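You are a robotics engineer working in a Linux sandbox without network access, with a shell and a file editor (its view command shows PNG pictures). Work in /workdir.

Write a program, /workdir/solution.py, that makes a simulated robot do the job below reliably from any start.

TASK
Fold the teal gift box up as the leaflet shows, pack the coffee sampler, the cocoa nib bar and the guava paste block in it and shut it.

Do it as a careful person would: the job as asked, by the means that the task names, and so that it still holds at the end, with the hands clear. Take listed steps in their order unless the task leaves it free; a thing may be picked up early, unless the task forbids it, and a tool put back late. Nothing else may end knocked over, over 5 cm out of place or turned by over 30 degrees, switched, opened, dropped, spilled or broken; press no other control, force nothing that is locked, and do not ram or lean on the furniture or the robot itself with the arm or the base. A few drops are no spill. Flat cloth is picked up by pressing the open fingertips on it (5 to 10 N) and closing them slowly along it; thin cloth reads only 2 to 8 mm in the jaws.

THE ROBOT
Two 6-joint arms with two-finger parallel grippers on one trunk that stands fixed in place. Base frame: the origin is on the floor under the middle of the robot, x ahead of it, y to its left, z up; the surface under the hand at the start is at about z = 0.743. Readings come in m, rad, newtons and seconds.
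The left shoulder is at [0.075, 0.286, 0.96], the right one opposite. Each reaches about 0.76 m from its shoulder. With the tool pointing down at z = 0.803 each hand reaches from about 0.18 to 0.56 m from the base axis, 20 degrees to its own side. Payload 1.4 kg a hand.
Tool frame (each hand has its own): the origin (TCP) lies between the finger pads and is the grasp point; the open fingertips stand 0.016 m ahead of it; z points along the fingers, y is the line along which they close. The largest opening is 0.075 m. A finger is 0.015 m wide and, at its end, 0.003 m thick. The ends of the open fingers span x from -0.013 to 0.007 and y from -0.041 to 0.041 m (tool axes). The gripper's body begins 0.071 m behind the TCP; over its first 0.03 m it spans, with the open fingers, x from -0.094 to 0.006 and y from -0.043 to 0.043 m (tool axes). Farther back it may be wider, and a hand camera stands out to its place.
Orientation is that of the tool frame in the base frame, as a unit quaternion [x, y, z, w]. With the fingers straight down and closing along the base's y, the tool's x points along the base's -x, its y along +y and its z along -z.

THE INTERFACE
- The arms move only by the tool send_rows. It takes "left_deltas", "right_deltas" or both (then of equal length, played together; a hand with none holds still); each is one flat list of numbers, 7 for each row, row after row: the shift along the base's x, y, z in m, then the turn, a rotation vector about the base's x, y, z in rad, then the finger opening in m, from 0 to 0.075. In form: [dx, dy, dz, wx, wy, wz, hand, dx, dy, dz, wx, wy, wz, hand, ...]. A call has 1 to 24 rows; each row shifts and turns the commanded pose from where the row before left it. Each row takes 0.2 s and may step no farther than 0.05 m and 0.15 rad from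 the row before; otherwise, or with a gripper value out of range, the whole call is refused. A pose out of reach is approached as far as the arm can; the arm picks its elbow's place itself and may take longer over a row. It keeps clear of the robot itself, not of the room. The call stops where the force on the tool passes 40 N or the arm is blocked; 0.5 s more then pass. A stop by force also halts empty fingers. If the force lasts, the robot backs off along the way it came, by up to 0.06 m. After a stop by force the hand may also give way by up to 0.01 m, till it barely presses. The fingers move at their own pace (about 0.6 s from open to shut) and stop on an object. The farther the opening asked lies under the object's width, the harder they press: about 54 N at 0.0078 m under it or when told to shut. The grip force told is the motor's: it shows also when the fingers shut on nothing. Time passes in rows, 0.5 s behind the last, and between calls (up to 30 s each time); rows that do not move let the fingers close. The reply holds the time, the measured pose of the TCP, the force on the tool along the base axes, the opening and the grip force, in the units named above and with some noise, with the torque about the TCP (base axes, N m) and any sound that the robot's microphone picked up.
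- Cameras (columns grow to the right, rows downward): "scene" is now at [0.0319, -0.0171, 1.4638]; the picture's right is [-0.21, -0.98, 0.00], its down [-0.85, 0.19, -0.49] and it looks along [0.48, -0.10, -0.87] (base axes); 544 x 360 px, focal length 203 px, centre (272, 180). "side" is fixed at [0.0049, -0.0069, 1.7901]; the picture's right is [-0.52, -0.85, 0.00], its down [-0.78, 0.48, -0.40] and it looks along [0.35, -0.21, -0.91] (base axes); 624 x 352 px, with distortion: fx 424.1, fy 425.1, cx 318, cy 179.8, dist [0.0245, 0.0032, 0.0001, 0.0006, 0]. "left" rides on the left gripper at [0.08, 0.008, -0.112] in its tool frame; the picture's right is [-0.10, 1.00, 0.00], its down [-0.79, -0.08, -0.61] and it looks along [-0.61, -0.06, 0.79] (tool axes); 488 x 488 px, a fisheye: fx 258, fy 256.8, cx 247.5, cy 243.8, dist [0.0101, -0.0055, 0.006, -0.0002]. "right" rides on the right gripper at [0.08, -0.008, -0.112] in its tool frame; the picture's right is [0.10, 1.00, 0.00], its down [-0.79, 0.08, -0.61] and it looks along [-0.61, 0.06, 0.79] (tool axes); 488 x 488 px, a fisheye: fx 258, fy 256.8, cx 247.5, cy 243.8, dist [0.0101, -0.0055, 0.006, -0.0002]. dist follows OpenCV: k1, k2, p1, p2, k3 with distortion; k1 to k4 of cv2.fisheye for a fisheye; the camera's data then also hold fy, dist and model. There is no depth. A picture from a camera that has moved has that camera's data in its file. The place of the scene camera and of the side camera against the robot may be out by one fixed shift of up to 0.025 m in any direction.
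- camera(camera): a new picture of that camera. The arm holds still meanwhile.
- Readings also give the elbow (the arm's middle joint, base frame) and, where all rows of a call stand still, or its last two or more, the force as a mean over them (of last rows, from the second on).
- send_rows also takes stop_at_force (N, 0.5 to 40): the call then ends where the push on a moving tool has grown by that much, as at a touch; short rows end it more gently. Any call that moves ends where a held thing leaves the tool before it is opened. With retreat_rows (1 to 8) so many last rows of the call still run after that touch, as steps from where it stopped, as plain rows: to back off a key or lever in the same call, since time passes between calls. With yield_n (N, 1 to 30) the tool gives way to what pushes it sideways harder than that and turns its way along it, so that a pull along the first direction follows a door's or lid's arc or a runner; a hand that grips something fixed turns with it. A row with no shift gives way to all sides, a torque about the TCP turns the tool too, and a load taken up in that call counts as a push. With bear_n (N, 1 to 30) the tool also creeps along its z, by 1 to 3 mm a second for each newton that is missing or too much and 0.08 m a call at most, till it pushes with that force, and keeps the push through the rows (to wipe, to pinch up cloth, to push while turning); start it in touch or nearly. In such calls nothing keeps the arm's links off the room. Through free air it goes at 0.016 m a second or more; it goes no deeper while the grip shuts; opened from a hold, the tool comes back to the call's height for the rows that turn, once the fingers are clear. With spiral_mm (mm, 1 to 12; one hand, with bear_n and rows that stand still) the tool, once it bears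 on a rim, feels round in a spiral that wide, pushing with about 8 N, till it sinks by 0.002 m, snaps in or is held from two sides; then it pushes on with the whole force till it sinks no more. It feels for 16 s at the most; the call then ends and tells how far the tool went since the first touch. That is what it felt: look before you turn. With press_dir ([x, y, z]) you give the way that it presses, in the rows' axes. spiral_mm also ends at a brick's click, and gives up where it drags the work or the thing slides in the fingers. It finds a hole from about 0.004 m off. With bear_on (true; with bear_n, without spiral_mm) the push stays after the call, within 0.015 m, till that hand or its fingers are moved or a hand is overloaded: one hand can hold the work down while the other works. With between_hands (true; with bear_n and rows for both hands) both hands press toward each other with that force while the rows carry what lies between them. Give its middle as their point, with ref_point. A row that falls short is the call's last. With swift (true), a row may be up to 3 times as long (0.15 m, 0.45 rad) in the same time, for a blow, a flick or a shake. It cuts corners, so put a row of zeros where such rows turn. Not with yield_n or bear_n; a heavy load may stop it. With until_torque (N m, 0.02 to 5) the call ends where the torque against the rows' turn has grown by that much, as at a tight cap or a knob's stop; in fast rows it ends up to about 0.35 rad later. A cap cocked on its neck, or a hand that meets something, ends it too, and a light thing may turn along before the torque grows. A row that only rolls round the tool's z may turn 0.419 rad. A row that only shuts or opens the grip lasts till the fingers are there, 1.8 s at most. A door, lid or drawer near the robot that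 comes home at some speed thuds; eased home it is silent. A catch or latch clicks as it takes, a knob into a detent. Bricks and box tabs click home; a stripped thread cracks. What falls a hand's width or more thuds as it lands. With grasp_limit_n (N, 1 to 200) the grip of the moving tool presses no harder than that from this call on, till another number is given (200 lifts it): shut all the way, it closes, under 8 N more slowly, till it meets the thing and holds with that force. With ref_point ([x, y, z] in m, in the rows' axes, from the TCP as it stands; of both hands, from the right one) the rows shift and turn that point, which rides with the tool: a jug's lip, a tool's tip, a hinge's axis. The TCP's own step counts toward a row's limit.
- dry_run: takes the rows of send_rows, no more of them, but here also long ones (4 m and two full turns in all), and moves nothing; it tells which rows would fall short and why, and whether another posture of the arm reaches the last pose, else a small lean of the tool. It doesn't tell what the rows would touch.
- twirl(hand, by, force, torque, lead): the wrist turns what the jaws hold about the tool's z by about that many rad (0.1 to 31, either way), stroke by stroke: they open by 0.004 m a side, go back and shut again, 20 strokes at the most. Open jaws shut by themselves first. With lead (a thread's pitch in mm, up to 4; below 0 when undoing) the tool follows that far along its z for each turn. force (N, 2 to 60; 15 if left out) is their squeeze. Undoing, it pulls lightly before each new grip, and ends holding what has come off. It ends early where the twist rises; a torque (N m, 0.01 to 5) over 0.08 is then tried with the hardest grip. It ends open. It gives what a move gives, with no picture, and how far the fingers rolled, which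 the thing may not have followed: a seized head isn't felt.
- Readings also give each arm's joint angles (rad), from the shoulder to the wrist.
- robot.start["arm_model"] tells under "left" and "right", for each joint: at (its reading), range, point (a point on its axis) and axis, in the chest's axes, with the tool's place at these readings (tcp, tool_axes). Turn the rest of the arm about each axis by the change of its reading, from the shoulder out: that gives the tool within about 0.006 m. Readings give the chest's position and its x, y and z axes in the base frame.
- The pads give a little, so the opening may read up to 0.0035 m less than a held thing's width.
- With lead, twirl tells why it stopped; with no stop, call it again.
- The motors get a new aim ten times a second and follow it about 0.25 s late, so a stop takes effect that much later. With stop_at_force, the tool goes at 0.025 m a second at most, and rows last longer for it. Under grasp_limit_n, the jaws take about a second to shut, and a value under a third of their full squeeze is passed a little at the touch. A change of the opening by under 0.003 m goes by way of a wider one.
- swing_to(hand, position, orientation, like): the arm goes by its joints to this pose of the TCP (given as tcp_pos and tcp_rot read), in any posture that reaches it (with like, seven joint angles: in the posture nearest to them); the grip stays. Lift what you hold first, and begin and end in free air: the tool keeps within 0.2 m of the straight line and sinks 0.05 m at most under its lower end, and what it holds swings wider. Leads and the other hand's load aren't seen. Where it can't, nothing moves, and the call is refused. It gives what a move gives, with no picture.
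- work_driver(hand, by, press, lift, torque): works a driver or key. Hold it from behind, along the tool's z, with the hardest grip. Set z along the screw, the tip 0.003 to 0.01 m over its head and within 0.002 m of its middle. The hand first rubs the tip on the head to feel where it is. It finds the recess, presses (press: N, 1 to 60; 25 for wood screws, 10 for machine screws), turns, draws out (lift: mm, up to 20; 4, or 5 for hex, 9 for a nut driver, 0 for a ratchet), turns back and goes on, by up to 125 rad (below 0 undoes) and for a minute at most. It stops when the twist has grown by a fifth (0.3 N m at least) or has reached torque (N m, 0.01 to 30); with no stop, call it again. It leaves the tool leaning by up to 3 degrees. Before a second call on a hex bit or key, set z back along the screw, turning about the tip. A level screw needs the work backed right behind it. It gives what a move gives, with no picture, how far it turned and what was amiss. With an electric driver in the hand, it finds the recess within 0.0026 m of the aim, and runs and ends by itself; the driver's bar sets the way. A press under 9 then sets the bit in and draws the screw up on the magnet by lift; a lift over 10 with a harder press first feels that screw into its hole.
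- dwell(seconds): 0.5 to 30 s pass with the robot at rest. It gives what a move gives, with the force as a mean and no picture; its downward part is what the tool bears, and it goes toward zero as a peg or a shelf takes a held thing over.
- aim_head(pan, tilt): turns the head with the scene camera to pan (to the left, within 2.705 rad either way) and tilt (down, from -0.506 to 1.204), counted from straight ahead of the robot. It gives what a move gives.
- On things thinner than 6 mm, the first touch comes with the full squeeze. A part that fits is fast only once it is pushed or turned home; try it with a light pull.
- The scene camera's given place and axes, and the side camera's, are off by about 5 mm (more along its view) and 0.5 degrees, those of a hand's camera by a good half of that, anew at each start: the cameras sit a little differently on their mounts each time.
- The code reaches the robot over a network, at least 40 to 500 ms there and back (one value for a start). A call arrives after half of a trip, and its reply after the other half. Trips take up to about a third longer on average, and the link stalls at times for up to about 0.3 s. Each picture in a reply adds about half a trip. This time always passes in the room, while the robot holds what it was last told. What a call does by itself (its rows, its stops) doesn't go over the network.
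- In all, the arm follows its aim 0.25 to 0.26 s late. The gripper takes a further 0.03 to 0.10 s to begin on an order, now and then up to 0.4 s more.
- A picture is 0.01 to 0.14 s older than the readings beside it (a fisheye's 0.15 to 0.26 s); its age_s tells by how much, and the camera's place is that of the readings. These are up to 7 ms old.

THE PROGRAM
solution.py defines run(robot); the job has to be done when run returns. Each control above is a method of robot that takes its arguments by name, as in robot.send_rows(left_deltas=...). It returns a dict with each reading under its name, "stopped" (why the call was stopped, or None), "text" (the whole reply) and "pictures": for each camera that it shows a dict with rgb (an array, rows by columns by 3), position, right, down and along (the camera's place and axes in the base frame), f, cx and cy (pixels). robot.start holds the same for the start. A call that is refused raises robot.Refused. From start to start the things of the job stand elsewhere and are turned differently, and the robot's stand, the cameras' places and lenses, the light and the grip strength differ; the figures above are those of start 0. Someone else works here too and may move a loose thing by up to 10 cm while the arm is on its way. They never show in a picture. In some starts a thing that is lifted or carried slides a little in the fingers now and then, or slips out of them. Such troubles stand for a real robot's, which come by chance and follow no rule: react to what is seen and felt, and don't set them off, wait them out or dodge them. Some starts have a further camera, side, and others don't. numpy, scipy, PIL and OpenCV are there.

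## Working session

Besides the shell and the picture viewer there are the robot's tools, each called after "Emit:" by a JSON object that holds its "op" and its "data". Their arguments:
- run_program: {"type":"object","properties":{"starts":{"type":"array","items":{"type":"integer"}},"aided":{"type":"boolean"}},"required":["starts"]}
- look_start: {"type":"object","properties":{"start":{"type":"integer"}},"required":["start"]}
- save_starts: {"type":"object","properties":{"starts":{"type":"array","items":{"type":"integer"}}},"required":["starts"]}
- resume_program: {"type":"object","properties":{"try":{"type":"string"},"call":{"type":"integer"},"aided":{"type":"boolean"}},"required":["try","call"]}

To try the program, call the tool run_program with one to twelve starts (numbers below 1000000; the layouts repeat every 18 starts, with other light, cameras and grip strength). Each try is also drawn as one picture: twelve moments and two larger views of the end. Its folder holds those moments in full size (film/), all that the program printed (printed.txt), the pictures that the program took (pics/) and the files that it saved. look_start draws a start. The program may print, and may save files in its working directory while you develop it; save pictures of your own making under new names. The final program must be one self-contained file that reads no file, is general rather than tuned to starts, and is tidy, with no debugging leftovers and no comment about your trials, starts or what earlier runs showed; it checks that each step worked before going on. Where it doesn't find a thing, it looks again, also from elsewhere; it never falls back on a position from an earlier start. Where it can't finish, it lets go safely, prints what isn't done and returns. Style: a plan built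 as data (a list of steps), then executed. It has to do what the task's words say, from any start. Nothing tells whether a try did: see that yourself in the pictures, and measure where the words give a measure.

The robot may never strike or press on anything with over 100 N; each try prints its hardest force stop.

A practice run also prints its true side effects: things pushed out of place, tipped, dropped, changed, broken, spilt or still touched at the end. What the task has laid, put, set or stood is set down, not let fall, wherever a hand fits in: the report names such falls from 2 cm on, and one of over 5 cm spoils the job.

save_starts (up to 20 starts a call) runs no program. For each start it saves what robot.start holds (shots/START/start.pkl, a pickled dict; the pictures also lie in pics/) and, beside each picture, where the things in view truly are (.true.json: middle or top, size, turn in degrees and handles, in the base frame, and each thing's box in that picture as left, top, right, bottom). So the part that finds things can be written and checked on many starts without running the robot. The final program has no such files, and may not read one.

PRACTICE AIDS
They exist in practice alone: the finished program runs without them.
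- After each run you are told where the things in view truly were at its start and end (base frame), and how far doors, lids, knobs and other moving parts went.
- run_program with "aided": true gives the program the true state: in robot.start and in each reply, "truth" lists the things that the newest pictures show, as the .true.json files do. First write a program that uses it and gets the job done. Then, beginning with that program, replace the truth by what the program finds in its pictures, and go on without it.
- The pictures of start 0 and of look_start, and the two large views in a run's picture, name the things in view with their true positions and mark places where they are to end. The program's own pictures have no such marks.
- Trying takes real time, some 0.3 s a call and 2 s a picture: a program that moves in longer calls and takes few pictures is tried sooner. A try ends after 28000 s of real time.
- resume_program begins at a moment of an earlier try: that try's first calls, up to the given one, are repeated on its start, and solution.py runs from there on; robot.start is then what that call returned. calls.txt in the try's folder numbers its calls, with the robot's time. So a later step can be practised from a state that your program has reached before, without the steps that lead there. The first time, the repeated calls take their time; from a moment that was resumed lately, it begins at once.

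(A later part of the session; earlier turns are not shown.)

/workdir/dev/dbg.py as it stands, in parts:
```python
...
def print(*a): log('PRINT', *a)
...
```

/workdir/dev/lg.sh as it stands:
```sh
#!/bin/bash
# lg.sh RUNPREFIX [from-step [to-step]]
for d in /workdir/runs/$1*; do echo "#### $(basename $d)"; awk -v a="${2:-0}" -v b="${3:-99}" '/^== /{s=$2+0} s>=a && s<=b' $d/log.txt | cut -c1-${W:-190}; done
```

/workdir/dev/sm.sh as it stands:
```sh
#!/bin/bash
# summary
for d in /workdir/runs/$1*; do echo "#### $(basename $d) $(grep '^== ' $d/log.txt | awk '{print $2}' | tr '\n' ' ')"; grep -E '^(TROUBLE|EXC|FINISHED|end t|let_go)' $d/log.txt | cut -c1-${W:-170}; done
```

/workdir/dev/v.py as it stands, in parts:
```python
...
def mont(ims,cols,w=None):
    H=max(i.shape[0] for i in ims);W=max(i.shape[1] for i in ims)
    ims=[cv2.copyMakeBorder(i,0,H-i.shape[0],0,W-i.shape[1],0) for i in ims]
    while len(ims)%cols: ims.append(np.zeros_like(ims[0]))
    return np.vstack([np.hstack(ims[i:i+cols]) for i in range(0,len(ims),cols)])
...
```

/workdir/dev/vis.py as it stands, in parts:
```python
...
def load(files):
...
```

Emit:
{"op": "run_program", "data": {"starts": [0,7,11,13,14,16], "aided": true}}

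```text
start 0: the program ran to its end; ended at 75 s after 64 calls; force stops 0; side effects: none; picture: runs/060_start0/film.png
truly, at the start (base frame, m): teal gift box middle [0.292, -0.061, 0.744], turned -117.0 degrees; coffee sampler middle [0.227, 0.172, 0.753], turned 57.0 degrees; teal gift box inside top [0.295, -0.063, 0.746], turned -117.0 degrees; cocoa nib bar middle [0.474, 0.234, 0.751], turned -112.0 degrees; guava paste block middle [0.447, -0.566, 0.751], turned -110.0 degrees; teal gift box right back ear middle [0.318, -0.212, 0.744], turned to 0.0 degrees (shut 90.0, open 0.0); teal gift box right lid wing middle [0.408, -0.245, 0.744], turned to 0.0 degrees (shut 90.0, open 0.0); teal gift box right outer wall middle [0.232, -0.177, 0.744], turned to 0.0 degrees (shut 90.0, open 0.0); teal gift box right wall top middle [0.216, -0.209, 0.744], turned to 0.0 degrees (shut 90.0, open 0.0); teal gift box back wall middle [0.376, -0.104, 0.744], turned to -0.0 degrees (shut 90.0, open 0.0); teal gift box right inner wall middle [0.2, -0.241, 0.744], turned to 0.0 degrees (shut 90.0, open 0.0); teal gift box lid middle [0.458, -0.146, 0.744], turned to -0.0 degrees (shut 90.0, open 0.0); teal gift box left front ear middle [0.265, 0.09, 0.744], turned to -0.0 degrees (shut 90.0, open 0.0); teal gift box left outer wall middle [0.352, 0.056, 0.744], turned to 0.0 degrees (shut 90.0, open 0.0); teal gift box right front ear middle [0.153, -0.128, 0.744], turned to -0.0 degrees (shut 90.0, open 0.0); teal gift box front wall middle [0.208, -0.018, 0.744], turned to 0.0 degrees (shut 90.0, open 0.0)
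truly, at the end (base frame, m): teal gift box middle [0.292, -0.061, 0.744], turned -117.0 degrees; coffee sampler middle [0.227, 0.172, 0.753], turned 57.0 degrees; teal gift box inside top [0.295, -0.063, 0.746], turned -117.0 degrees; cocoa nib bar middle [0.474, 0.234, 0.751], turned -112.0 degrees; guava paste block middle [0.447, -0.566, 0.751], turned -110.0 degrees; teal gift box left front ear middle [0.265, 0.09, 0.744], turned to -0.0 degrees (shut 90.0, open 0.0); teal gift box right back ear middle [0.318, -0.212, 0.744], turned to 0.0 degrees (shut 90.0, open 0.0); teal gift box right lid wing middle [0.408, -0.245, 0.744], turned to 0.0 degrees (shut 90.0, open 0.0); teal gift box right outer wall middle [0.232, -0.177, 0.744], turned to 0.0 degrees (shut 90.0, open 0.0); teal gift box right wall top middle [0.216, -0.209, 0.744], turned to 0.0 degrees (shut 90.0, open 0.0); teal gift box left inner wall middle [0.384, 0.119, 0.744], turned to 0.0 degrees (shut 90.0, open 0.0); teal gift box back wall middle [0.376, -0.104, 0.744], turned to -0.0 degrees (shut 90.0, open 0.0); teal gift box right inner wall middle [0.2, -0.241, 0.744], turned to 0.0 degrees (shut 90.0, open 0.0); teal gift box lid middle [0.458, -0.146, 0.744], turned to -0.0 degrees (shut 90.0, open 0.0); teal gift box left wall top middle [0.368, 0.088, 0.744], turned to 0.0 degrees (shut 90.0, open 0.0); teal gift box left outer wall middle [0.352, 0.056, 0.744], turned to 0.0 degrees (shut 90.0, open 0.0)
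truly, parts that move: teal gift box right back ear turns from 90 (shut) to 0 (open) degrees: 0 at the start, 0 to 0 on the way, 0 at the end; teal gift box right lid wing turns from 90 (shut) to 0 (open) degrees: 0 at the start, 0 to 0 on the way, 0 at the end; teal gift box right outer wall turns from 90 (shut) to 0 (open) degrees: 0 at the start, 0 to 0 on the way, 0 at the end; teal gift box right wall top turns from 90 (shut) to 0 (open) degrees: 0 at the start, 0 to 0 on the way, 0 at the end; teal gift box back wall turns from 90 (shut) to 0 (open) degrees: -0 at the start, -0 to -0 on the way, -0 at the end; teal gift box right inner wall turns from 90 (shut) to 0 (open) degrees: 0 at the start, 0 to 0 on the way, 0 at the end; teal gift box lid turns from 90 (shut) to 0 (open) degrees: -0 at the start, -0 to -0 on the way, -0 at the end; teal gift box left front ear turns from 90 (shut) to 0 (open) degrees: -0 at the start, -0 to -0 on the way, -0 at the end

start 7: the program ran to its end; ended at 327 s after 188 calls; force stops 7, the hardest at 40 N; side effects: gb coffee on the floor; picture: runs/060_start7/film.png
truly, at the start (base frame, m): teal gift box middle [0.328, -0.13, 0.744], turned -41.0 degrees; coffee sampler middle [0.276, 0.164, 0.753], turned 15.0 degrees; teal gift box inside top [0.331, -0.127, 0.746], turned -41.0 degrees; cocoa nib bar middle [0.376, 0.218, 0.751], turned -130.0 degrees; guava paste block middle [0.316, -0.403, 0.751], turned -129.0 degrees; teal gift box front wall middle [0.267, -0.201, 0.744], turned to 0.0 degrees (shut 90.0, open 0.0); teal gift box right front ear middle [0.36, -0.28, 0.744], turned to -0.0 degrees (shut 90.0, open 0.0); teal gift box right outer wall middle [0.427, -0.216, 0.744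], turned to 0.0 degrees (shut 90.0, open 0.0); teal gift box right wall top middle [0.454, -0.239, 0.744], turned to 0.0 degrees (shut 90.0, open 0.0); teal gift box left back ear middle [0.296, 0.02, 0.744], turned to 0.0 degrees (shut 90.0, open 0.0); teal gift box right inner wall middle [0.481, -0.262, 0.744], turned to 0.0 degrees (shut 90.0, open 0.0); teal gift box left wall top middle [0.202, -0.021, 0.744], turned to 0.0 degrees (shut 90.0, open 0.0); teal gift box left outer wall middle [0.229, -0.044, 0.744], turned to 0.0 degrees (shut 90.0, open 0.0); teal gift box left lid wing middle [0.366, 0.085, 0.744], turned to 0.0 degrees (shut 90.0, open 0.0); teal gift box left inner wall middle [0.175, 0.002, 0.744], turned to 0.0 degrees (shut 90.0, open 0.0); teal gift box back wall middle [0.39, -0.059, 0.744], turned to -0.0 degrees (shut 90.0, open 0.0)
truly, at the end (base frame, m): teal gift box middle [0.377, 0.369, 0.745], turned -100.0 degrees; coffee sampler middle [0.419, 0.602, 0.013], turned 119.0 degrees; teal gift box inside top [0.381, 0.368, 0.746], turned -100.0 degrees; cocoa nib bar middle [0.537, 0.511, 0.751], turned -116.0 degrees; guava paste block middle [0.316, -0.403, 0.751], turned -129.0 degrees; teal gift box right outer wall middle [0.354, 0.24, 0.745], turned to 0.0 degrees (shut 90.0, open 0.0); teal gift box right front ear middle [0.265, 0.264, 0.745], turned to 0.4 degrees (shut 90.0, open 0.0); teal gift box right wall top middle [0.348, 0.204, 0.745], turned to 0.0 degrees (shut 90.0, open 0.0); teal gift box right inner wall middle [0.342, 0.17, 0.745], turned to -0.0 degrees (shut 90.0, open 0.0); teal gift box right back ear middle [0.447, 0.232, 0.745], turned to 0.3 degrees (shut 90.0, open 0.0); teal gift box front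 wall middle [0.285, 0.385, 0.745], turned to 0.4 degrees (shut 90.0, open 0.0); teal gift box back wall middle [0.47, 0.352, 0.745], turned to -0.0 degrees (shut 90.0, open 0.0); teal gift box right lid wing middle [0.542, 0.226, 0.745], turned to 0.4 degrees (shut 90.0, open 0.0); teal gift box left front ear middle [0.308, 0.506, 0.745], turned to 0.4 degrees (shut 90.0, open 0.0); teal gift box lid middle [0.561, 0.336, 0.745], turned to 0.0 degrees (shut 90.0, open 0.0); teal gift box left outer wall middle [0.4, 0.498, 0.745], turned to -0.0 degrees (shut 90.0, open 0.0)
truly, parts that move: teal gift box front wall turns from 90 (shut) to 0 (open) degrees: 0 at the start, 0 to 0.6 on the way, 0.4 at the end; teal gift box right front ear turns from 90 (shut) to 0 (open) degrees: -0 at the start, -0 to 0.4 on the way, 0.4 at the end; teal gift box right outer wall turns from 90 (shut) to 0 (open) degrees: 0 at the start, -0.1 to 0.7 on the way, 0 at the end; teal gift box right wall top turns from 90 (shut) to 0 (open) degrees: 0 at the start, -0.1 to 1.1 on the way, 0 at the end; teal gift box left back ear turns from 90 (shut) to 0 (open) degrees: 0 at the start, 0 to 0.6 on the way, 0.5 at the end; teal gift box right inner wall turns from 90 (shut) to 0 (open) degrees: 0 at the start, 0 to 0.4 on the way, -0 at the end; teal gift box left wall top turns from 90 (shut) to 0 (open) degrees: 0 at the start, 0 to 0.1 on the way, -0 at the end; teal gift box left outer wall turns from 90 (shut) to 0 (open) degrees: 0 at the start, 0 to 0.2 on the way, -0 at the end

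start 11: the program ran to its end; ended at 301 s after 203 calls; force stops 0; side effects: none; picture: runs/060_start11/film.png
truly, at the start (base frame, m): teal gift box middle [0.263, -0.136, 0.744], turned -122.0 degrees; coffee sampler middle [0.22, 0.16, 0.753], turned -90.0 degrees; teal gift box inside top [0.267, -0.138, 0.746], turned -122.0 degrees; cocoa nib bar middle [0.485, 0.256, 0.751], turned -20.0 degrees; guava paste block middle [0.38, -0.412, 0.751], turned 143.0 degrees; teal gift box left front ear middle [0.249, 0.016, 0.744], turned to -0.0 degrees (shut 90.0, open 0.0); teal gift box left wall top middle [0.351, 0.006, 0.744], turned to 0.0 degrees (shut 90.0, open 0.0); teal gift box left outer wall middle [0.332, -0.025, 0.744], turned to 0.0 degrees (shut 90.0, open 0.0); teal gift box left inner wall middle [0.369, 0.036, 0.744], turned to 0.0 degrees (shut 90.0, open 0.0); teal gift box front wall middle [0.184, -0.087, 0.744], turned to 0.0 degrees (shut 90.0, open 0.0); teal gift box back wall middle [0.344, -0.186, 0.744], turned to -0.0 degrees (shut 90.0, open 0.0); teal gift box left back ear middle [0.407, -0.081, 0.744], turned to 0.0 degrees (shut 90.0, open 0.0); teal gift box right back ear middle [0.278, -0.289, 0.744], turned to 0.0 degrees (shut 90.0, open 0.0); teal gift box right outer wall middle [0.195, -0.248, 0.744], turned to 0.0 degrees (shut 90.0, open 0.0); teal gift box lid middle [0.422, -0.234, 0.744], turned to -0.0 degrees (shut 90.0, open 0.0); teal gift box right wall top middle [0.176, -0.279, 0.744], turned to 0.0 degrees (shut 90.0, open 0.0)
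truly, at the end (base frame, m): teal gift box middle [0.263, -0.136, 0.744], turned -122.0 degrees; coffee sampler middle [0.22, 0.16, 0.753], turned -90.0 degrees; teal gift box inside top [0.267, -0.138, 0.746], turned -122.0 degrees; cocoa nib bar middle [0.485, 0.256, 0.751], turned -20.0 degrees; guava paste block middle [0.38, -0.412, 0.751], turned 143.0 degrees; teal gift box left front ear middle [0.249, 0.016, 0.744], turned to -0.0 degrees (shut 90.0, open 0.0); teal gift box back wall middle [0.344, -0.186, 0.744], turned to -0.0 degrees (shut 90.0, open 0.0); teal gift box lid middle [0.422, -0.234, 0.744], turned to -0.0 degrees (shut 90.0, open 0.0); teal gift box right lid wing middle [0.365, -0.329, 0.744], turned to 0.0 degrees (shut 90.0, open 0.0); teal gift box right back ear middle [0.278, -0.289, 0.744], turned to 0.0 degrees (shut 90.0, open 0.0); teal gift box tuck flap middle [0.498, -0.28, 0.744], turned to -0.0 degrees (shut 90.0, open 0.0); teal gift box left inner wall middle [0.369, 0.036, 0.744], turned to 0.0 degrees (shut 90.0, open 0.0); teal gift box left lid wing middle [0.481, -0.14, 0.744], turned to 0.0 degrees (shut 90.0, open 0.0); teal gift box right outer wall middle [0.195, -0.248, 0.744], turned to 0.0 degrees (shut 90.0, open 0.0); teal gift box left back ear middle [0.407, -0.081, 0.744], turned to 0.0 degrees (shut 90.0, open 0.0); teal gift box left wall top middle [0.351, 0.006, 0.744], turned to 0.0 degrees (shut 90.0, open 0.0)
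truly, parts that move: teal gift box left front ear turns from 90 (shut) to 0 (open) degrees: -0 at the start, -0 to -0 on the way, -0 at the end; teal gift box left wall top turns from 90 (shut) to 0 (open) degrees: 0 at the start, 0 to 0 on the way, 0 at the end; teal gift box left outer wall turns from 90 (shut) to 0 (open) degrees: 0 at the start, 0 to 0 on the way, 0 at the end; teal gift box left inner wall turns from 90 (shut) to 0 (open) degrees: 0 at the start, 0 to 0 on the way, 0 at the end; teal gift box front wall turns from 90 (shut) to 0 (open) degrees: 0 at the start, 0 to 0 on the way, 0 at the end; teal gift box back wall turns from 90 (shut) to 0 (open) degrees: -0 at the start, -0 to -0 on the way, -0 at the end; teal gift box left back ear turns from 90 (shut) to 0 (open) degrees: 0 at the start, 0 to 0 on the way, 0 at the end; teal gift box right back ear turns from 90 (shut) to 0 (open) degrees: 0 at the start, 0 to 0 on the way, 0 at the end

start 13: the program ran to its end; ended at 1098 s after 529 calls; force stops 0; side effects: none; picture: runs/060_start13/film.png
truly, at the start (base frame, m): teal gift box middle [0.537, -0.005, 0.744], turned 125.0 degrees; coffee sampler middle [0.397, 0.261, 0.753], turned 68.0 degrees; teal gift box inside top [0.534, -0.007, 0.746], turned 125.0 degrees; cocoa nib bar middle [0.57, 0.272, 0.751], turned -86.0 degrees; guava paste block middle [0.433, -0.356, 0.751], turned 151.0 degrees; teal gift box right lid wing middle [0.32, -0.02, 0.744], turned to 0.0 degrees (shut 90.0, open 0.0); teal gift box tuck flap middle [0.311, -0.162, 0.744], turned to -0.0 degrees (shut 90.0, open 0.0); teal gift box lid middle [0.384, -0.111, 0.744], turned to -0.0 degrees (shut 90.0, open 0.0); teal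 gift box right back ear middle [0.391, 0.043, 0.744], turned to 0.0 degrees (shut 90.0, open 0.0); teal gift box back wall middle [0.459, -0.059, 0.744], turned to -0.0 degrees (shut 90.0, open 0.0); teal gift box left lid wing middle [0.446, -0.203, 0.744], turned to 0.0 degrees (shut 90.0, open 0.0); teal gift box right outer wall middle [0.462, 0.103, 0.744], turned to 0.0 degrees (shut 90.0, open 0.0); teal gift box left back ear middle [0.53, -0.158, 0.744], turned to 0.0 degrees (shut 90.0, open 0.0); teal gift box right wall top middle [0.442, 0.132, 0.744], turned to 0.0 degrees (shut 90.0, open 0.0); teal gift box right inner wall middle [0.422, 0.161, 0.744], turned to 0.0 degrees (shut 90.0, open 0.0); teal gift box left outer wall middle [0.612, -0.113, 0.744], turned to 0.0 degrees (shut 90.0, open 0.0)
truly, at the end (base frame, m): teal gift box middle [0.441, -0.004, 0.745], turned -79.0 degrees; coffee sampler middle [0.402, 0.374, 0.753], turned 91.0 degrees; teal gift box inside top [0.445, -0.004, 0.746], turned -79.0 degrees; cocoa nib bar middle [0.519, 0.372, 0.751], turned -90.0 degrees; guava paste block middle [0.415, -0.413, 0.751], turned 89.0 degrees; teal gift box left inner wall middle [0.401, 0.193, 0.753], turned to 15.4 degrees (shut 90.0, open 0.0); teal gift box left lid wing middle [0.518, 0.125, 0.864], turned to 1.3 degrees (shut 90.0, open 0.0); teal gift box left wall top middle [0.408, 0.159, 0.745], turned to 0.7 degrees (shut 90.0, open 0.0); teal gift box right inner wall middle [0.481, -0.201, 0.753], turned to 14.9 degrees (shut 90.0, open 0.0); teal gift box left back ear middle [0.487, 0.13, 0.774], turned to 0.4 degrees (shut 90.0, open 0.0); teal gift box right front ear middle [0.414, -0.132, 0.777], turned to 23.3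 degrees (shut 90.0, open 0.0); teal gift box left front ear middle [0.351, 0.102, 0.775], turned to -10.3 degrees (shut 90.0, open 0.0); teal gift box left outer wall middle [0.415, 0.124, 0.744], turned to 0.2 degrees (shut 90.0, open 0.0); teal gift box right wall top middle [0.474, -0.168, 0.745], turned to 1.5 degrees (shut 90.0, open 0.0); teal gift box right outer wall middle [0.467, -0.133, 0.745], turned to -0.7 degrees (shut 90.0, open 0.0); teal gift box right lid wing middle [0.562, -0.093, 0.864], turned to 1.0 degrees (shut 90.0, open 0.0)
truly, parts that move: teal gift box right lid wing turns from 90 (shut) to 0 (open) degrees: 0 at the start, -3.9 to 1.2 on the way, 1 at the end; teal gift box tuck flap turns from 90 (shut) to 0 (open) degrees: -0 at the start, -0 to 0.1 on the way, -0 at the end; teal gift box lid turns from 90 (shut) to 0 (open) degrees: -0 at the start, -1.4 to 0.1 on the way, -0.2 at the end; teal gift box right back ear turns from 90 (shut) to 0 (open) degrees: 0 at the start, -2 to 141.8 on the way, 83.9 at the end; teal gift box back wall turns from 90 (shut) to 0 (open) degrees: -0 at the start, -0.1 to 78.6 on the way, 71.6 at the end; teal gift box left lid wing turns from 90 (shut) to 0 (open) degrees: 0 at the start, -3.8 to 6.1 on the way, 1.3 at the end; teal gift box right outer wall turns from 90 (shut) to 0 (open) degrees: 0 at the start, -7.3 to 0.3 on the way, -0.7 at the end; teal gift box left back ear turns from 90 (shut) to 0 (open) degrees: 0 at the start, -2.9 to 0.5 on the way, 0.4 at the end

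start 14: the program ran to its end; ended at 113 s after 81 calls; force stops 0; side effects: none; picture: runs/060_start14/film.png
truly, at the start (base frame, m): teal gift box middle [0.488, 0.061, 0.744], turned 73.0 degrees; coffee sampler middle [0.232, 0.424, 0.753], turned 39.0 degrees; teal gift box inside top [0.484, 0.063, 0.746], turned 73.0 degrees; cocoa nib bar middle [0.242, 0.301, 0.751], turned 61.0 degrees; guava paste block middle [0.39, -0.302, 0.751], turned -29.0 degrees; teal gift box right lid wing middle [0.341, 0.222, 0.744], turned to 0.0 degrees (shut 90.0, open 0.0); teal gift box left lid wing middle [0.277, 0.009, 0.744], turned to 0.0 degrees (shut 90.0, open 0.0); teal gift box left back ear middle [0.364, -0.029, 0.744], turned to 0.0 degrees (shut 90.0, open 0.0); teal gift box right back ear middle [0.434, 0.205, 0.744], turned to 0.0 degrees (shut 90.0, open 0.0); teal gift box lid middle [0.309, 0.115, 0.744], turned to -0.0 degrees (shut 90.0, open 0.0); teal gift box left wall top middle [0.44, -0.098, 0.744], turned to 0.0 degrees (shut 90.0, open 0.0); teal gift box left inner wall middle [0.43, -0.132, 0.744], turned to 0.0 degrees (shut 90.0, open 0.0); teal gift box left outer wall middle [0.45, -0.064, 0.744], turned to 0.0 degrees (shut 90.0, open 0.0); teal gift box tuck flap middle [0.224, 0.141, 0.744], turned to -0.0 degrees (shut 90.0, open 0.0); teal gift box back wall middle [0.398, 0.089, 0.744], turned to -0.0 degrees (shut 90.0, open 0.0); teal gift box right wall top middle [0.536, 0.221, 0.744], turned to 0.0 degrees (shut 90.0, open 0.0)
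truly, at the end (base frame, m): teal gift box middle [0.488, 0.061, 0.744], turned 73.0 degrees; coffee sampler middle [0.232, 0.424, 0.753], turned 39.0 degrees; teal gift box inside top [0.484, 0.063, 0.746], turned 73.0 degrees; cocoa nib bar middle [0.242, 0.301, 0.751], turned 61.0 degrees; guava paste block middle [0.39, -0.302, 0.751], turned -29.0 degrees; teal gift box right lid wing middle [0.341, 0.222, 0.744], turned to 0.0 degrees (shut 90.0, open 0.0); teal gift box tuck flap middle [0.224, 0.141, 0.744], turned to -0.0 degrees (shut 90.0, open 0.0); teal gift box lid middle [0.309, 0.115, 0.744], turned to -0.0 degrees (shut 90.0, open 0.0); teal gift box right back ear middle [0.434, 0.205, 0.744], turned to 0.0 degrees (shut 90.0, open 0.0); teal gift box back wall middle [0.398, 0.089, 0.744], turned to -0.0 degrees (shut 90.0, open 0.0); teal gift box left inner wall middle [0.43, -0.132, 0.744], turned to 0.0 degrees (shut 90.0, open 0.0); teal gift box left lid wing middle [0.277, 0.009, 0.744], turned to 0.0 degrees (shut 90.0, open 0.0); teal gift box left wall top middle [0.44, -0.098, 0.744], turned to 0.0 degrees (shut 90.0, open 0.0); teal gift box right wall top middle [0.536, 0.221, 0.744], turned to 0.0 degrees (shut 90.0, open 0.0); teal gift box right outer wall middle [0.526, 0.187, 0.744], turned to 0.0 degrees (shut 90.0, open 0.0); teal gift box right inner wall middle [0.546, 0.255, 0.744], turned to 0.0 degrees (shut 90.0, open 0.0)
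truly, parts that move: teal gift box right lid wing turns from 90 (shut) to 0 (open) degrees: 0 at the start, 0 to 0 on the way, 0 at the end; teal gift box left lid wing turns from 90 (shut) to 0 (open) degrees: 0 at the start, 0 to 0 on the way, 0 at the end; teal gift box left back ear turns from 90 (shut) to 0 (open) degrees: 0 at the start, 0 to 0 on the way, 0 at the end; teal gift box right back ear turns from 90 (shut) to 0 (open) degrees: 0 at the start, 0 to 0 on the way, 0 at the end; teal gift box lid turns from 90 (shut) to 0 (open) degrees: -0 at the start, -0 to -0 on the way, -0 at the end; teal gift box left wall top turns from 90 (shut) to 0 (open) degrees: 0 at the start, 0 to 0 on the way, 0 at the end; teal gift box left inner wall turns from 90 (shut) to 0 (open) degrees: 0 at the start, 0 to 0 on the way, 0 at the end; teal gift box left outer wall turns from 90 (shut) to 0 (open) degrees: 0 at the start, 0 to 0 on the way, 0 at the end

start 16: the program ran to its end; ended at 1120 s after 514 calls; force stops 3, the hardest at 40 N; side effects: none; picture: runs/060_start16/film.png
truly, at the start (base frame, m): teal gift box middle [0.42, -0.015, 0.744], turned -81.0 degrees; coffee sampler middle [0.477, 0.285, 0.753], turned -10.0 degrees; teal gift box inside top [0.424, -0.015, 0.746], turned -81.0 degrees; cocoa nib bar middle [0.613, 0.272, 0.751], turned -118.0 degrees; guava paste block middle [0.608, -0.264, 0.751], turned -167.0 degrees; teal gift box right front ear middle [0.348, -0.151, 0.744], turned to -0.0 degrees (shut 90.0, open 0.0); teal gift box front wall middle [0.328, -0.03, 0.744], turned to 0.0 degrees (shut 90.0, open 0.0); teal gift box right outer wall middle [0.441, -0.144, 0.744], turned to 0.0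 degrees (shut 90.0, open 0.0); teal gift box right wall top middle [0.447, -0.18, 0.744], turned to 0.0 degrees (shut 90.0, open 0.0); teal gift box right inner wall middle [0.452, -0.215, 0.744], turned to 0.0 degrees (shut 90.0, open 0.0); teal gift box left front ear middle [0.309, 0.091, 0.744], turned to -0.0 degrees (shut 90.0, open 0.0); teal gift box right back ear middle [0.531, -0.121, 0.744], turned to 0.0 degrees (shut 90.0, open 0.0); teal gift box back wall middle [0.513, 0.0, 0.744], turned to -0.0 degrees (shut 90.0, open 0.0); teal gift box left outer wall middle [0.4, 0.114, 0.744], turned to 0.0 degrees (shut 90.0, open 0.0); teal gift box left wall top middle [0.394, 0.15, 0.744], turned to 0.0 degrees (shut 90.0, open 0.0); teal gift box left back ear middle [0.493, 0.12, 0.744], turned to 0.0 degrees (shut 90.0, open 0.0)
truly, at the end (base frame, m): teal gift box middle [0.453, 0.024, 0.744], turned -78.0 degrees; coffee sampler middle [0.409, 0.371, 0.753], turned 90.0 degrees; teal gift box inside top [0.457, 0.024, 0.746], turned -78.0 degrees; cocoa nib bar middle [0.613, 0.272, 0.751], turned -118.0 degrees; guava paste block middle [0.608, -0.264, 0.751], turned -167.0 degrees; teal gift box left inner wall middle [0.412, 0.219, 0.756], turned to 20.2 degrees (shut 90.0, open 0.0); teal gift box left lid wing middle [0.49, 0.134, 0.872], turned to 55.2 degrees (shut 90.0, open 0.0); teal gift box left wall top middle [0.419, 0.187, 0.745], turned to 0.5 degrees (shut 90.0, open 0.0); teal gift box right inner wall middle [0.484, -0.125, 0.831], turned to 16.2 degrees (shut 90.0, open 0.0); teal gift box left outer wall middle [0.426, 0.152, 0.745], turned to 0.3 degrees (shut 90.0, open 0.0); teal gift box left back ear middle [0.471,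 0.125, 0.779], turned to 89.4 degrees (shut 90.0, open 0.0); teal gift box left front ear middle [0.394, 0.111, 0.78], turned to 83.6 degrees (shut 90.0, open 0.0); teal gift box right wall top middle [0.482, -0.115, 0.797], turned to 8.7 degrees (shut 90.0, open 0.0); teal gift box right outer wall middle [0.477, -0.093, 0.77], turned to 49.9 degrees (shut 90.0, open 0.0); teal gift box right front ear middle [0.432, -0.074, 0.78], turned to 96.4 degrees (shut 90.0, open 0.0); teal gift box tuck flap middle [0.541, 0.042, 0.956], turned to -0.0 degrees (shut 90.0, open 0.0)
truly, parts that move: teal gift box right front ear turns from 90 (shut) to 0 (open) degrees: -0 at the start, -27.9 to 161.1 on the way, 96.4 at the end; teal gift box front wall turns from 90 (shut) to 0 (open) degrees: 0 at the start, 0 to 148.4 on the way, 79.5 at the end; teal gift box right outer wall turns from 90 (shut) to 0 (open) degrees: 0 at the start, -1.1 to 92.3 on the way, 49.9 at the end; teal gift box right wall top turns from 90 (shut) to 0 (open) degrees: 0 at the start, -3 to 23.4 on the way, 8.7 at the end; teal gift box right inner wall turns from 90 (shut) to 0 (open) degrees: 0 at the start, 0 to 66.9 on the way, 16.2 at the end; teal gift box left front ear turns from 90 (shut) to 0 (open) degrees: -0 at the start, -27.9 to 140.8 on the way, 83.6 at the end; teal gift box right back ear turns from 90 (shut) to 0 (open) degrees: 0 at the start, -7.7 to 146.7 on the way, 87.1 at the end; teal gift box back wall turns from 90 (shut) to 0 (open) degrees: -0 at the start, -0.1 to 88.9 on the way, 86.7 at the end
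```

```bash
cd /workdir/dev; ./sm.sh 060
```

```text
#### 060_start0 0a 1a 1b 1c 1d 
TROUBLE Trouble('the left hand fell short') ['set_aside:929', 'pick:860', 'swing:251']
let_go the left hand fell short
let_go the left hand fell short
let_go the left hand fell short
TROUBLE Trouble('the left hand fell short') ['set_aside:929', 'pick:860', 'swing:251']
let_go the right hand cannot reach
let_go the right hand cannot reach
let_go the right hand cannot reach
TROUBLE Trouble('the left hand fell short') ['set_aside:929', 'pick:860', 'swing:251']
let_go the right hand cannot reach
let_go the right hand cannot reach
let_go the right hand cannot reach
TROUBLE Trouble('the left hand fell short') ['set_aside:929', 'pick:860', 'swing:251']
let_go the right hand cannot reach
let_go the right hand cannot reach
let_go the right hand cannot reach
EXC Trouble('it did not work in 4 tries') ['perform:1552']
end t= 74.5
#### 060_start11 0a 1a 1b 1c 1d 
TROUBLE Trouble('the coffee sampler was lost from sight') ['set_aside:929']
TROUBLE Trouble('the coffee sampler was lost from sight') ['set_aside:929']
TROUBLE Trouble('the left hand fell short') ['set_aside:929', 'pick:855', 'survey:800', 'hover:727', 'swing:251']
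let_go the right hand cannot reach
let_go the right hand cannot reach
let_go the right hand cannot reach
TROUBLE Trouble('the coffee sampler was lost from sight') ['set_aside:929']
EXC Trouble('it did not work in 4 tries') ['perform:1552']
end t= 300.8
#### 060_start13 0a 1a 2a 2b 3a 4a 4b 4c 4d 4e 4f 4g 4h 4i 4j 5a 6a 7a 8a 8b 8c 8d 9a 9b 9c 9d 10a 11a 12a 12b 12c 
TROUBLE Trouble('the hand missed the cocoa nib bar') ['set_aside:929']
EXC Trouble('it did not work in 3 tries') ['perform:1552']
end t= 1097.7
#### 060_start14 0a 2a 2b 2c 2d 
TROUBLE Trouble('the left hand fell short') ['set_aside:929', 'pick:870', 'go:717']
TROUBLE Trouble('the left hand fell short') ['set_aside:929', 'pick:871', 'go:717']
let_go the right hand cannot reach
let_go the right hand cannot reach
let_go the right hand cannot reach
TROUBLE Trouble('the left hand fell short') ['set_aside:929', 'pick:870', 'go:717']
let_go the right hand cannot reach
let_go the right hand cannot reach
let_go the right hand cannot reach
TROUBLE Trouble('the left hand fell short') ['set_aside:929', 'pick:870', 'go:717']
let_go the right hand cannot reach
let_go the right hand cannot reach
let_go the right hand cannot reach
EXC Trouble('it did not work in 4 tries') ['perform:1552']
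end t= 113.1
#### 060_start16 0a 1a 4a 5a 6a 6b 7a 7b 8a 8b 8c 8d 9a 9b 9c 9d 10a 11a 12a 13a 14a 14b 14c 
TROUBLE Trouble('stopped in row 1 (right hand): the force on the tool passed its limit at 40 N (the readings ['side_wall:1297', 'press_home:1281', 'go:717']
TROUBLE Trouble('stopped in row 9 (left hand): the force on the tool passed its limit at 40 N (the readings  ['drag:1013', 'both:721']
TROUBLE Trouble('stopped in row 5 (right hand): the force on the tool passed its limit at 40 N (the readings ['side_wall:1296', 'roll_over:1254', 'go:717']
EXC Trouble('it did not work in 3 tries') ['perform:1552']
end t= 1119.0
#### 060_start7 0a 1a 2a 4a 4b 4c 4d 4e 4f 4g 4h 4i 4j 
TROUBLE Trouble('the right hand fell short') ['slide_blank:1468', 'drag:1014', 'settle:273']
TROUBLE Trouble('stopped in row 10 (left hand): the force on the tool passed its limit at 40 N (the readings ['slide_blank:1468', 'drag:1011', 'both:721']
TROUBLE Trouble('the right hand fell short') ['slide_blank:1468', 'drag:1014', 'settle:273']
TROUBLE Trouble('the right hand fell short') ['slide_blank:1468', 'drag:1013', 'both:721']
let_go stopped in row 1 (right hand): the force on the tool passed its limit at 40 N (the readings are from after the stop); the commanded pose is now the measured one
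TROUBLE Trouble('stopped in row 17 (right hand): the force on the tool passed its limit at 40 N (the reading ['slide_blank:1468', 'drag:1013', 'both:721']
TROUBLE Trouble('stopped in row 17 (right hand): the force on the tool passed its limit at 40 N (the reading ['slide_blank:1468', 'drag:1013', 'both:721']
TROUBLE Trouble('stopped in row 17 (right hand): the force on the tool passed its limit at 40 N (the reading ['slide_blank:1468', 'drag:1013', 'both:721']
TROUBLE Trouble('the right hand fell short') ['slide_blank:1468', 'drag:1013', 'both:721']
TROUBLE Trouble('stopped in row 15 (right hand): the force on the tool passed its limit at 40 N (the reading ['slide_blank:1468', 'drag:1013', 'both:721']
TROUBLE Trouble('stopped in row 13 (right hand): the force on the tool passed its limit at 40 N (the reading ['slide_blank:1468', 'drag:1013', 'both:721']
EXC Trouble('it did not work in 10 tries') ['perform:1552']
end t= 327.2
```

```bash
cd /workdir/dev; ./lg.sh 060_start0 | head -32; ./lg.sh 060_start11 1 | head -14; ./lg.sh 060_start14 1 | head -8
```

```text
#### 060_start0
== 0a find the things on the table call 0 t=0
match 0.82
 look (220, 0.96, 331) [ 292.  -38. -117.] err[-0.5 23.  -0.4] 
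  cal left True (198, 0.95, 1126)
  cal right True (220, 0.97, 1802)
  cal left True (192, 0.95, 1122)
  cal right True (169, 0.95, 2274)
  cal left True (87, 0.87, 1084)
  cal right True (86, 0.98, 2433)
  cal left True (173, 0.88, 1186)
  cal right True (127, 0.96, 2396)
  cal left True (171, 0.95, 1296)
  cal right True (153, 0.94, 2256)
gauge [ 3.4  3.2 -0.2] errors [array([-0. , -0.3, -0.2, -0.3,  0.1,  0.5]), array([ 0.3, -0.1, -0.2, -2.8,  0.2, -2.1])]
survey [('coffe', 0.92, array([231., 174.,  57.]), 'true[227 172  10  57]'), ('cocoa', 0.95, array([475., 239., 249.]), 'true[ 474  234    8 -112]'), ('guava', 0.87, array([ 451., -558.,  25
survey [('coffe', 0.92, array([231., 174.,  57.]), 'true[227 172  10  57]'), ('cocoa', 0.95, array([475., 239., 249.]), 'true[ 474  234    8 -112]'), ('guava', 0.87, array([ 451., -558.,  25
match 0.81
 look (203, 0.96, 315) [ 295.  -57. -117.] err[ 0.   0.9 -0.1] 
leaflet 680.0 [996.0, 796.0, 676.0, 840.0, 684.0, 680.0]
== 1a lay the coffee sampler ready call 29 t=42
  !30 t=45 left hand out of reach, approached as far as the arm can: row 8 (row 8: the arm would meet the robot's body; s
PRINT   trouble: the left hand fell short
TROUBLE Trouble('the left hand fell short') ['set_aside:929', 'pick:860', 'swing:251']
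  30 exc l[ 188 -162  124] g75 F[-1  2  1] box[ 292  -61 -117] 
  31 exc r[119 144 220] g75 F[-2  3  1] box[ 292  -61 -117] 
  !35 t=48 left hand out of reach, approached as far as the arm can: row 1 (row 1: the arm would meet the robot's body; s
let_go the left hand fell short
  !36 t=49 left hand out of reach, approached as far as the arm can: row 1 (row 1: the arm would meet the robot's body; s
let_go the left hand fell short
  !37 t=50 left hand out of reach, approached as far as the arm can: row 1 (row 1: the arm would meet the robot's body; s
let_go the left hand fell short
#### 060_start11
== 1a lay the coffee sampler ready call 37 t=61
  spot coffe 0.61 [306. 123.] 84.0 true[220 160  10 -90]
survey [('coffe', 0.86, array([216., 164., 272.]), 'true[220 160  10 -90]')]
survey [('coffe', 0.86, array([216., 161., 270.]), 'true[220 160  10 -90]')]
  spot coffe 0.62 [307. 125.] 84.0 true[220 160  10 -90]
survey [('coffe', 0.85, array([216., 164., 272.]), 'true[220 160  10 -90]')]
survey [('coffe', 0.85, array([216., 161., 272.]), 'true[220 160  10 -90]')]
survey [('coffe', 0.85, array([216., 161., 272.]), 'true[220 160  10 -90]')]
survey [('coffe', 0.88, array([214., 161., 270.]), 'true[220 160  10 -90]')]
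  spot coffe 0.62 [307. 127.] 85.5 true[220 160  10 -90]
survey [('coffe', 0.86, array([216., 164., 272.]), 'true[220 160  10 -90]')]
survey [('coffe', 0.86, array([214., 160., 270.]), 'true[220 160  10 -90]')]
survey [('coffe', 0.86, array([214., 160., 270.]), 'true[220 160  10 -90]')]
#### 060_start14
== 2a lay the cocoa nib bar ready call 29 t=47
  spot cocoa 0.92 [237. 303.] 61.5 true[242 301   8  61]
  !33 t=56 left hand out of reach, approached as far as the arm can: row 4 (row 4: the arm would meet the robot's body; s
PRINT   trouble: the left hand fell short
TROUBLE Trouble('the left hand fell short') ['set_aside:929', 'pick:870', 'go:717']
  33 exc l[-160  303   11] g75 F[2 0 2] box[488  61  73] 
  34 exc r[-314   23  219] g75 F[ 1 -3  1] box[488  61  73] 
```

```bash
cd /workdir/dev; head -c 1500 ../runs/060_start0/calls.txt | tail -c 300; echo; python3 - <<'E'
import pickle,glob
for r in('060_start0','060_start14'):
    f=sorted(glob.glob(f'/workdir/runs/{r}/shot*exc_left*'))[0]; d=pickle.load(open(f,'rb')); print(r,d['left_tcp_pos'],d['left_tcp_rot'],d['left_joint angles'],d['left_elbow'])
E
grep -n "body" ../runs/060_start0/*.txt | head -3 | cut -c1-400; python3 - <<'E'
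import glob,pickle,cv2,numpy as np
exec(open('/workdir/dev/v.py').read().split("if __name__")[0])
fs=[sorted(glob.glob('/workdir/runs/060_start0/shot*exc_scene*'))[0],sorted(glob.glob('/workdir/runs/060_start0/shot*exc_left*'))[0],sorted(glob.glob('/workdir/runs/060_start14/shot*exc_scene*'))[0],sorted(glob.glob('/workdir/runs/060_start11/shot*1a_left*'))[0]]
ims=[list(pickle.load(open(f,'rb'))['pictures'].values())[0]['rgb'] for f in fs]
cv2.imwrite('/workdir/pics/a.png',mont(ims,2)[...,::-1])
E
```

```text
 61.9 s send_rows
50 62.1 s camera
51 62.4 s camera
52 62.6 s camera
53 64.2 s send_rows
54 65.7 s send_rows
55 66.5 s send_rows
56 67.4 s send_rows
57 69.4 s send_rows
58 69.5 s camera
59 69.7 s camera
60 69.9 s camera
61 71.4 s send_rows
62 72.8 s send_rows
63 73.7 s send_rows
64 74.5 s send_rows

060_start0 [0.229, 0.188, 0.881] [0.332, 0.93, -0.036, 0.153] [0.611, -0.339, 0.0, 2.498, 0.665, 1.581, -0.079] [0.0052, 0.3369, 1.2095]
060_start14 [0.2349, 0.3039, 0.7729] [0.236, 0.968, -0.036, 0.081] [-0.01, 0.054, 0.0, 2.712, 0.234, 1.461, -0.48] [0.0911, 0.3042, 1.2239]
../runs/060_start0/log.txt:21:  !30 t=45 left hand out of reach, approached as far as the arm can: row 8 (row 8: the arm would meet the robot's body; s
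../runs/060_start0/log.txt:26:  !35 t=48 left hand out of reach, approached as far as the arm can: row 1 (row 1: the arm would meet the robot's body; s
../runs/060_start0/log.txt:28:  !36 t=49 left hand out of reach, approached as far as the arm can: row 1 (row 1: the arm would meet the robot's body; s
```

View /workdir/pics/a.png

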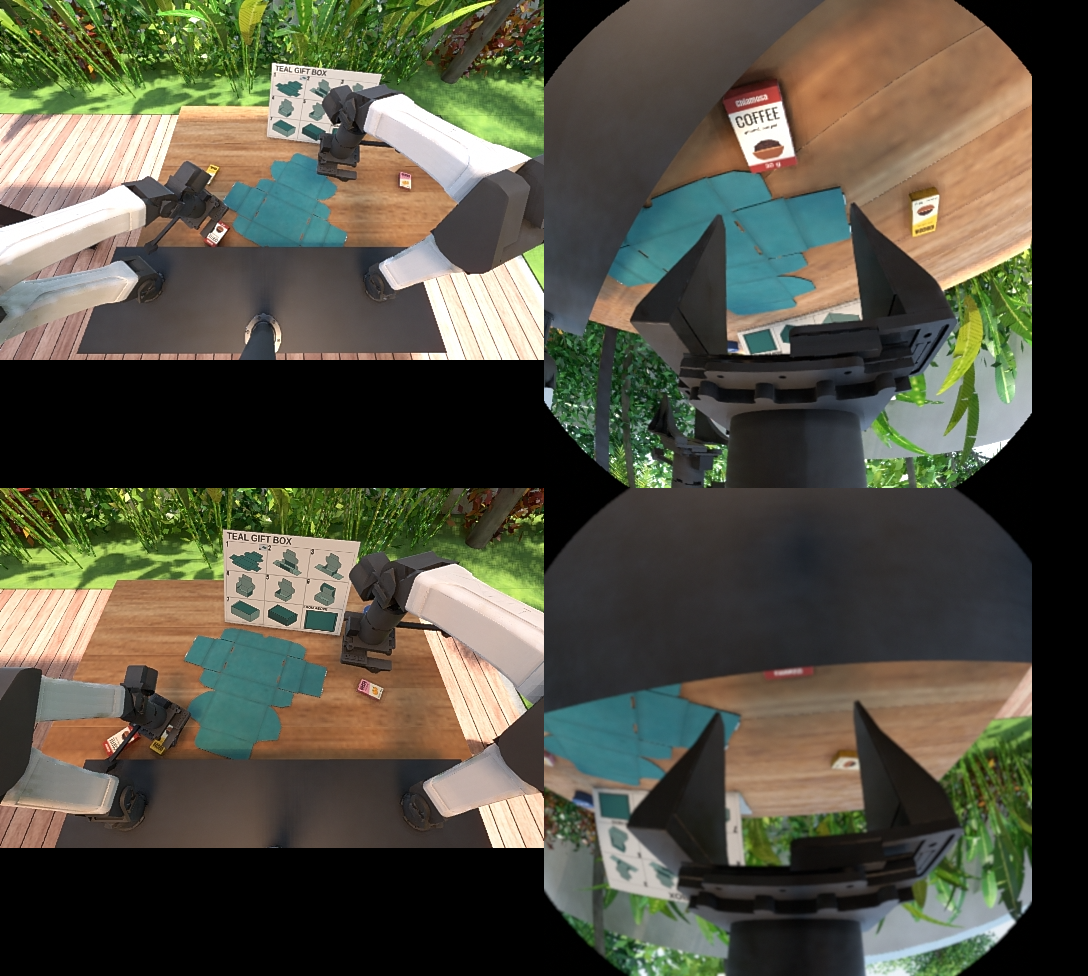

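```bash
cd /workdir/dev; python3 - <<'E'
import numpy as np
from scipy.spatial.transform import Rotation as Ro
for p,q in(([229,188,881],[0.332, 0.93, -0.036, 0.153]),([235,304,773],[0.236, 0.968, -0.036, 0.081])): print((p+Ro.from_quat(q).apply([80,8,-112])).round())
E
W=150 ./lg.sh 060_start7 4 | head -24; W=170 ./lg.sh 060_start13 1 5 | grep -v cal
```

```text
[146. 262. 963.]
[153. 359. 869.]
#### 060_start7
== 4a slide the blank in front of the robot call 56 t=95
  !60 t=107 right hand out of reach, approached as far as the arm can: row 1 (row 1: the arm would meet the robot's body; 
PRINT   trouble: the right hand fell short
TROUBLE Trouble('the right hand fell short') ['slide_blank:1468', 'drag:1014', 'settle:273']
  60 exc l[146 167   2] g0 F[ 1 -4  6] box[291 -40 -67] 
  61 exc r[-76 -18   4] g0 F[6 2 8] box[290 -40 -67] 
== 4b slide the blank in front of the robot call 70 t=122
  !71 t=125 stopped in row 10 (left hand): the force on the tool passed its limit at 40 N (the readings are from after the
PRINT   trouble: stopped in row 10 (left hand): the force on the tool passed its limit at 40 N (the readings are from after the stop); the commanded p
TROUBLE Trouble('stopped in row 10 (left hand): the force on the tool passed its limit at 40 N (the readings ['slide_blank:1468', 'drag:1011', 'both:7
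  71 exc l[115  67   3] g20 F[ 2 -1  0] box[289 -39 -67] 
  72 exc r[ 71 -64   5] g0 F[ 3  3 -3] box[289 -39 -67] 
== 4c slide the blank in front of the robot call 81 t=139
  !87 t=151 right hand out of reach, approached as far as the arm can: row 1 (row 1: the arm would meet the robot's body; 
PRINT   trouble: the right hand fell short
TROUBLE Trouble('the right hand fell short') ['slide_blank:1468', 'drag:1014', 'settle:273']
  87 exc l[148 170   1] g0 F[-5 -3 10] box[299  63 -92] 
  88 exc r[-81 -17   4] g0 F[4 4 9] box[299  63 -92] 
== 4d slide the blank in front of the robot call 97 t=166
  !100 t=174 right hand out of reach, approached as far as the arm can: row 15 (row 15: the arm would meet the robot's body
PRINT   trouble: the right hand fell short
TROUBLE Trouble('the right hand fell short') ['slide_blank:1468', 'drag:1013', 'both:721']
  100 exc l[130 147   0] g0 F[ 6 -7 15] box[321 108 -93] 
#### 060_start13
  spot coffe 0.88 [401. 263.] 67.5 true[397 261  10  68]
  38 grip l[-293  -42    7] g45 F[2 2 2] box[537  -5 125] 
aside Hold(hand='left', twist=180, nod=30, lean=0) [ 410.  375. -270.]
  spot coffe 0.91 [406. 375.] 90.0 true[402 374  10  91]
  spot cocoa 0.89 [570. 271.] 271.5 true[570 272   8 -86]
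  54 grip l[-204 -184    6] g0 F[0 1 3] box[537  -5 125] 
PRINT   trouble: the hand missed the cocoa nib bar
TROUBLE Trouble('the hand missed the cocoa nib bar') ['set_aside:929']
  54 exc l[-204 -184    6] g0 F[0 1 3] box[537  -5 125] 
  55 exc r[-94 267 219] g75 F[-1 -3  0] box[537  -5 125] 
  spot cocoa 0.74 [497. 303.] 265.5 true[494 301   8 -91]
survey [('cocoa', 0.93, array([494., 306., 270.]), 'true[494 301   8 -91]')]
survey [('cocoa', 0.93, array([494., 306., 270.]), 'true[494 301   8 -91]')]
  spot cocoa 0.91 [496. 302.] 268.5 true[494 301   8 -91]
  84 grip l[-270 -146    6] g40 F[2 4 8] box[537  -5 125] 
aside Hold(hand='left', twist=0, nod=30, lean=0) [530. 375. -90.]
  spot cocoa 0.93 [522. 374.] 271.5 true[519 372   8 -90]
  spot guava 0.91 [ 430. -357.] 150.0 true[ 433 -356    8  151]
  100 grip r[-231  288    3] g42 F[-2 -1 -1] box[537  -5 125] 
aside Hold(hand='right', twist=180, nod=30, lean=0) [ 410. -410. -270.]
  spot guava 0.94 [ 416. -412.] 88.5 true[ 415 -413    8   89]
match 0.89
 look (273, 0.97, 330) [500.  13. 143.] err[-0.2  1.   0.2] 
match 0.89
 look (281, 0.96, 333) [465.  14. 161.] err[0.4 0.6 0.6] 
match 0.88
 look (280, 0.95, 337) [439.  12. 176.] err[-0.5  1.5  0.3] 
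match 0.88
 look (273, 0.94, 338) [ 415.   11. -167.] err[-0.2  0.1  0.5] 
match 0.88
 look (262, 0.93, 337) [ 387.    9. -146.] err[ 0.1 -0.2  0.1] 
match 0.9
 look (268, 0.94, 351) [ 348.    4. -115.] err[ 0.1 -0.6  0.7] 
match 0.89
 look (275, 0.96, 351) [ 338.   -4. -100.] err[ 0.2 -0.6  1. ] 
match 0.89
 look (274, 0.96, 351) [338.  -3. -97.] err[ 0.2 -0.5  0.3] 
match 0.9
 look (269, 0.96, 352) [338. -12. -96.] err[0.7 1.2 0.2] 
match 0.9
 look (268, 0.95, 353) [334.  -7. -92.] err[0.4 0.4 0.3] 
gauge [-0.2  2.9 -0.5] errors [array([ 0.6, -0.2, -0. , -3. ,  2.5,  1.8]), array([-0.1,  0.1,  0.1,  1.1, -0.3,  0.7])]
```

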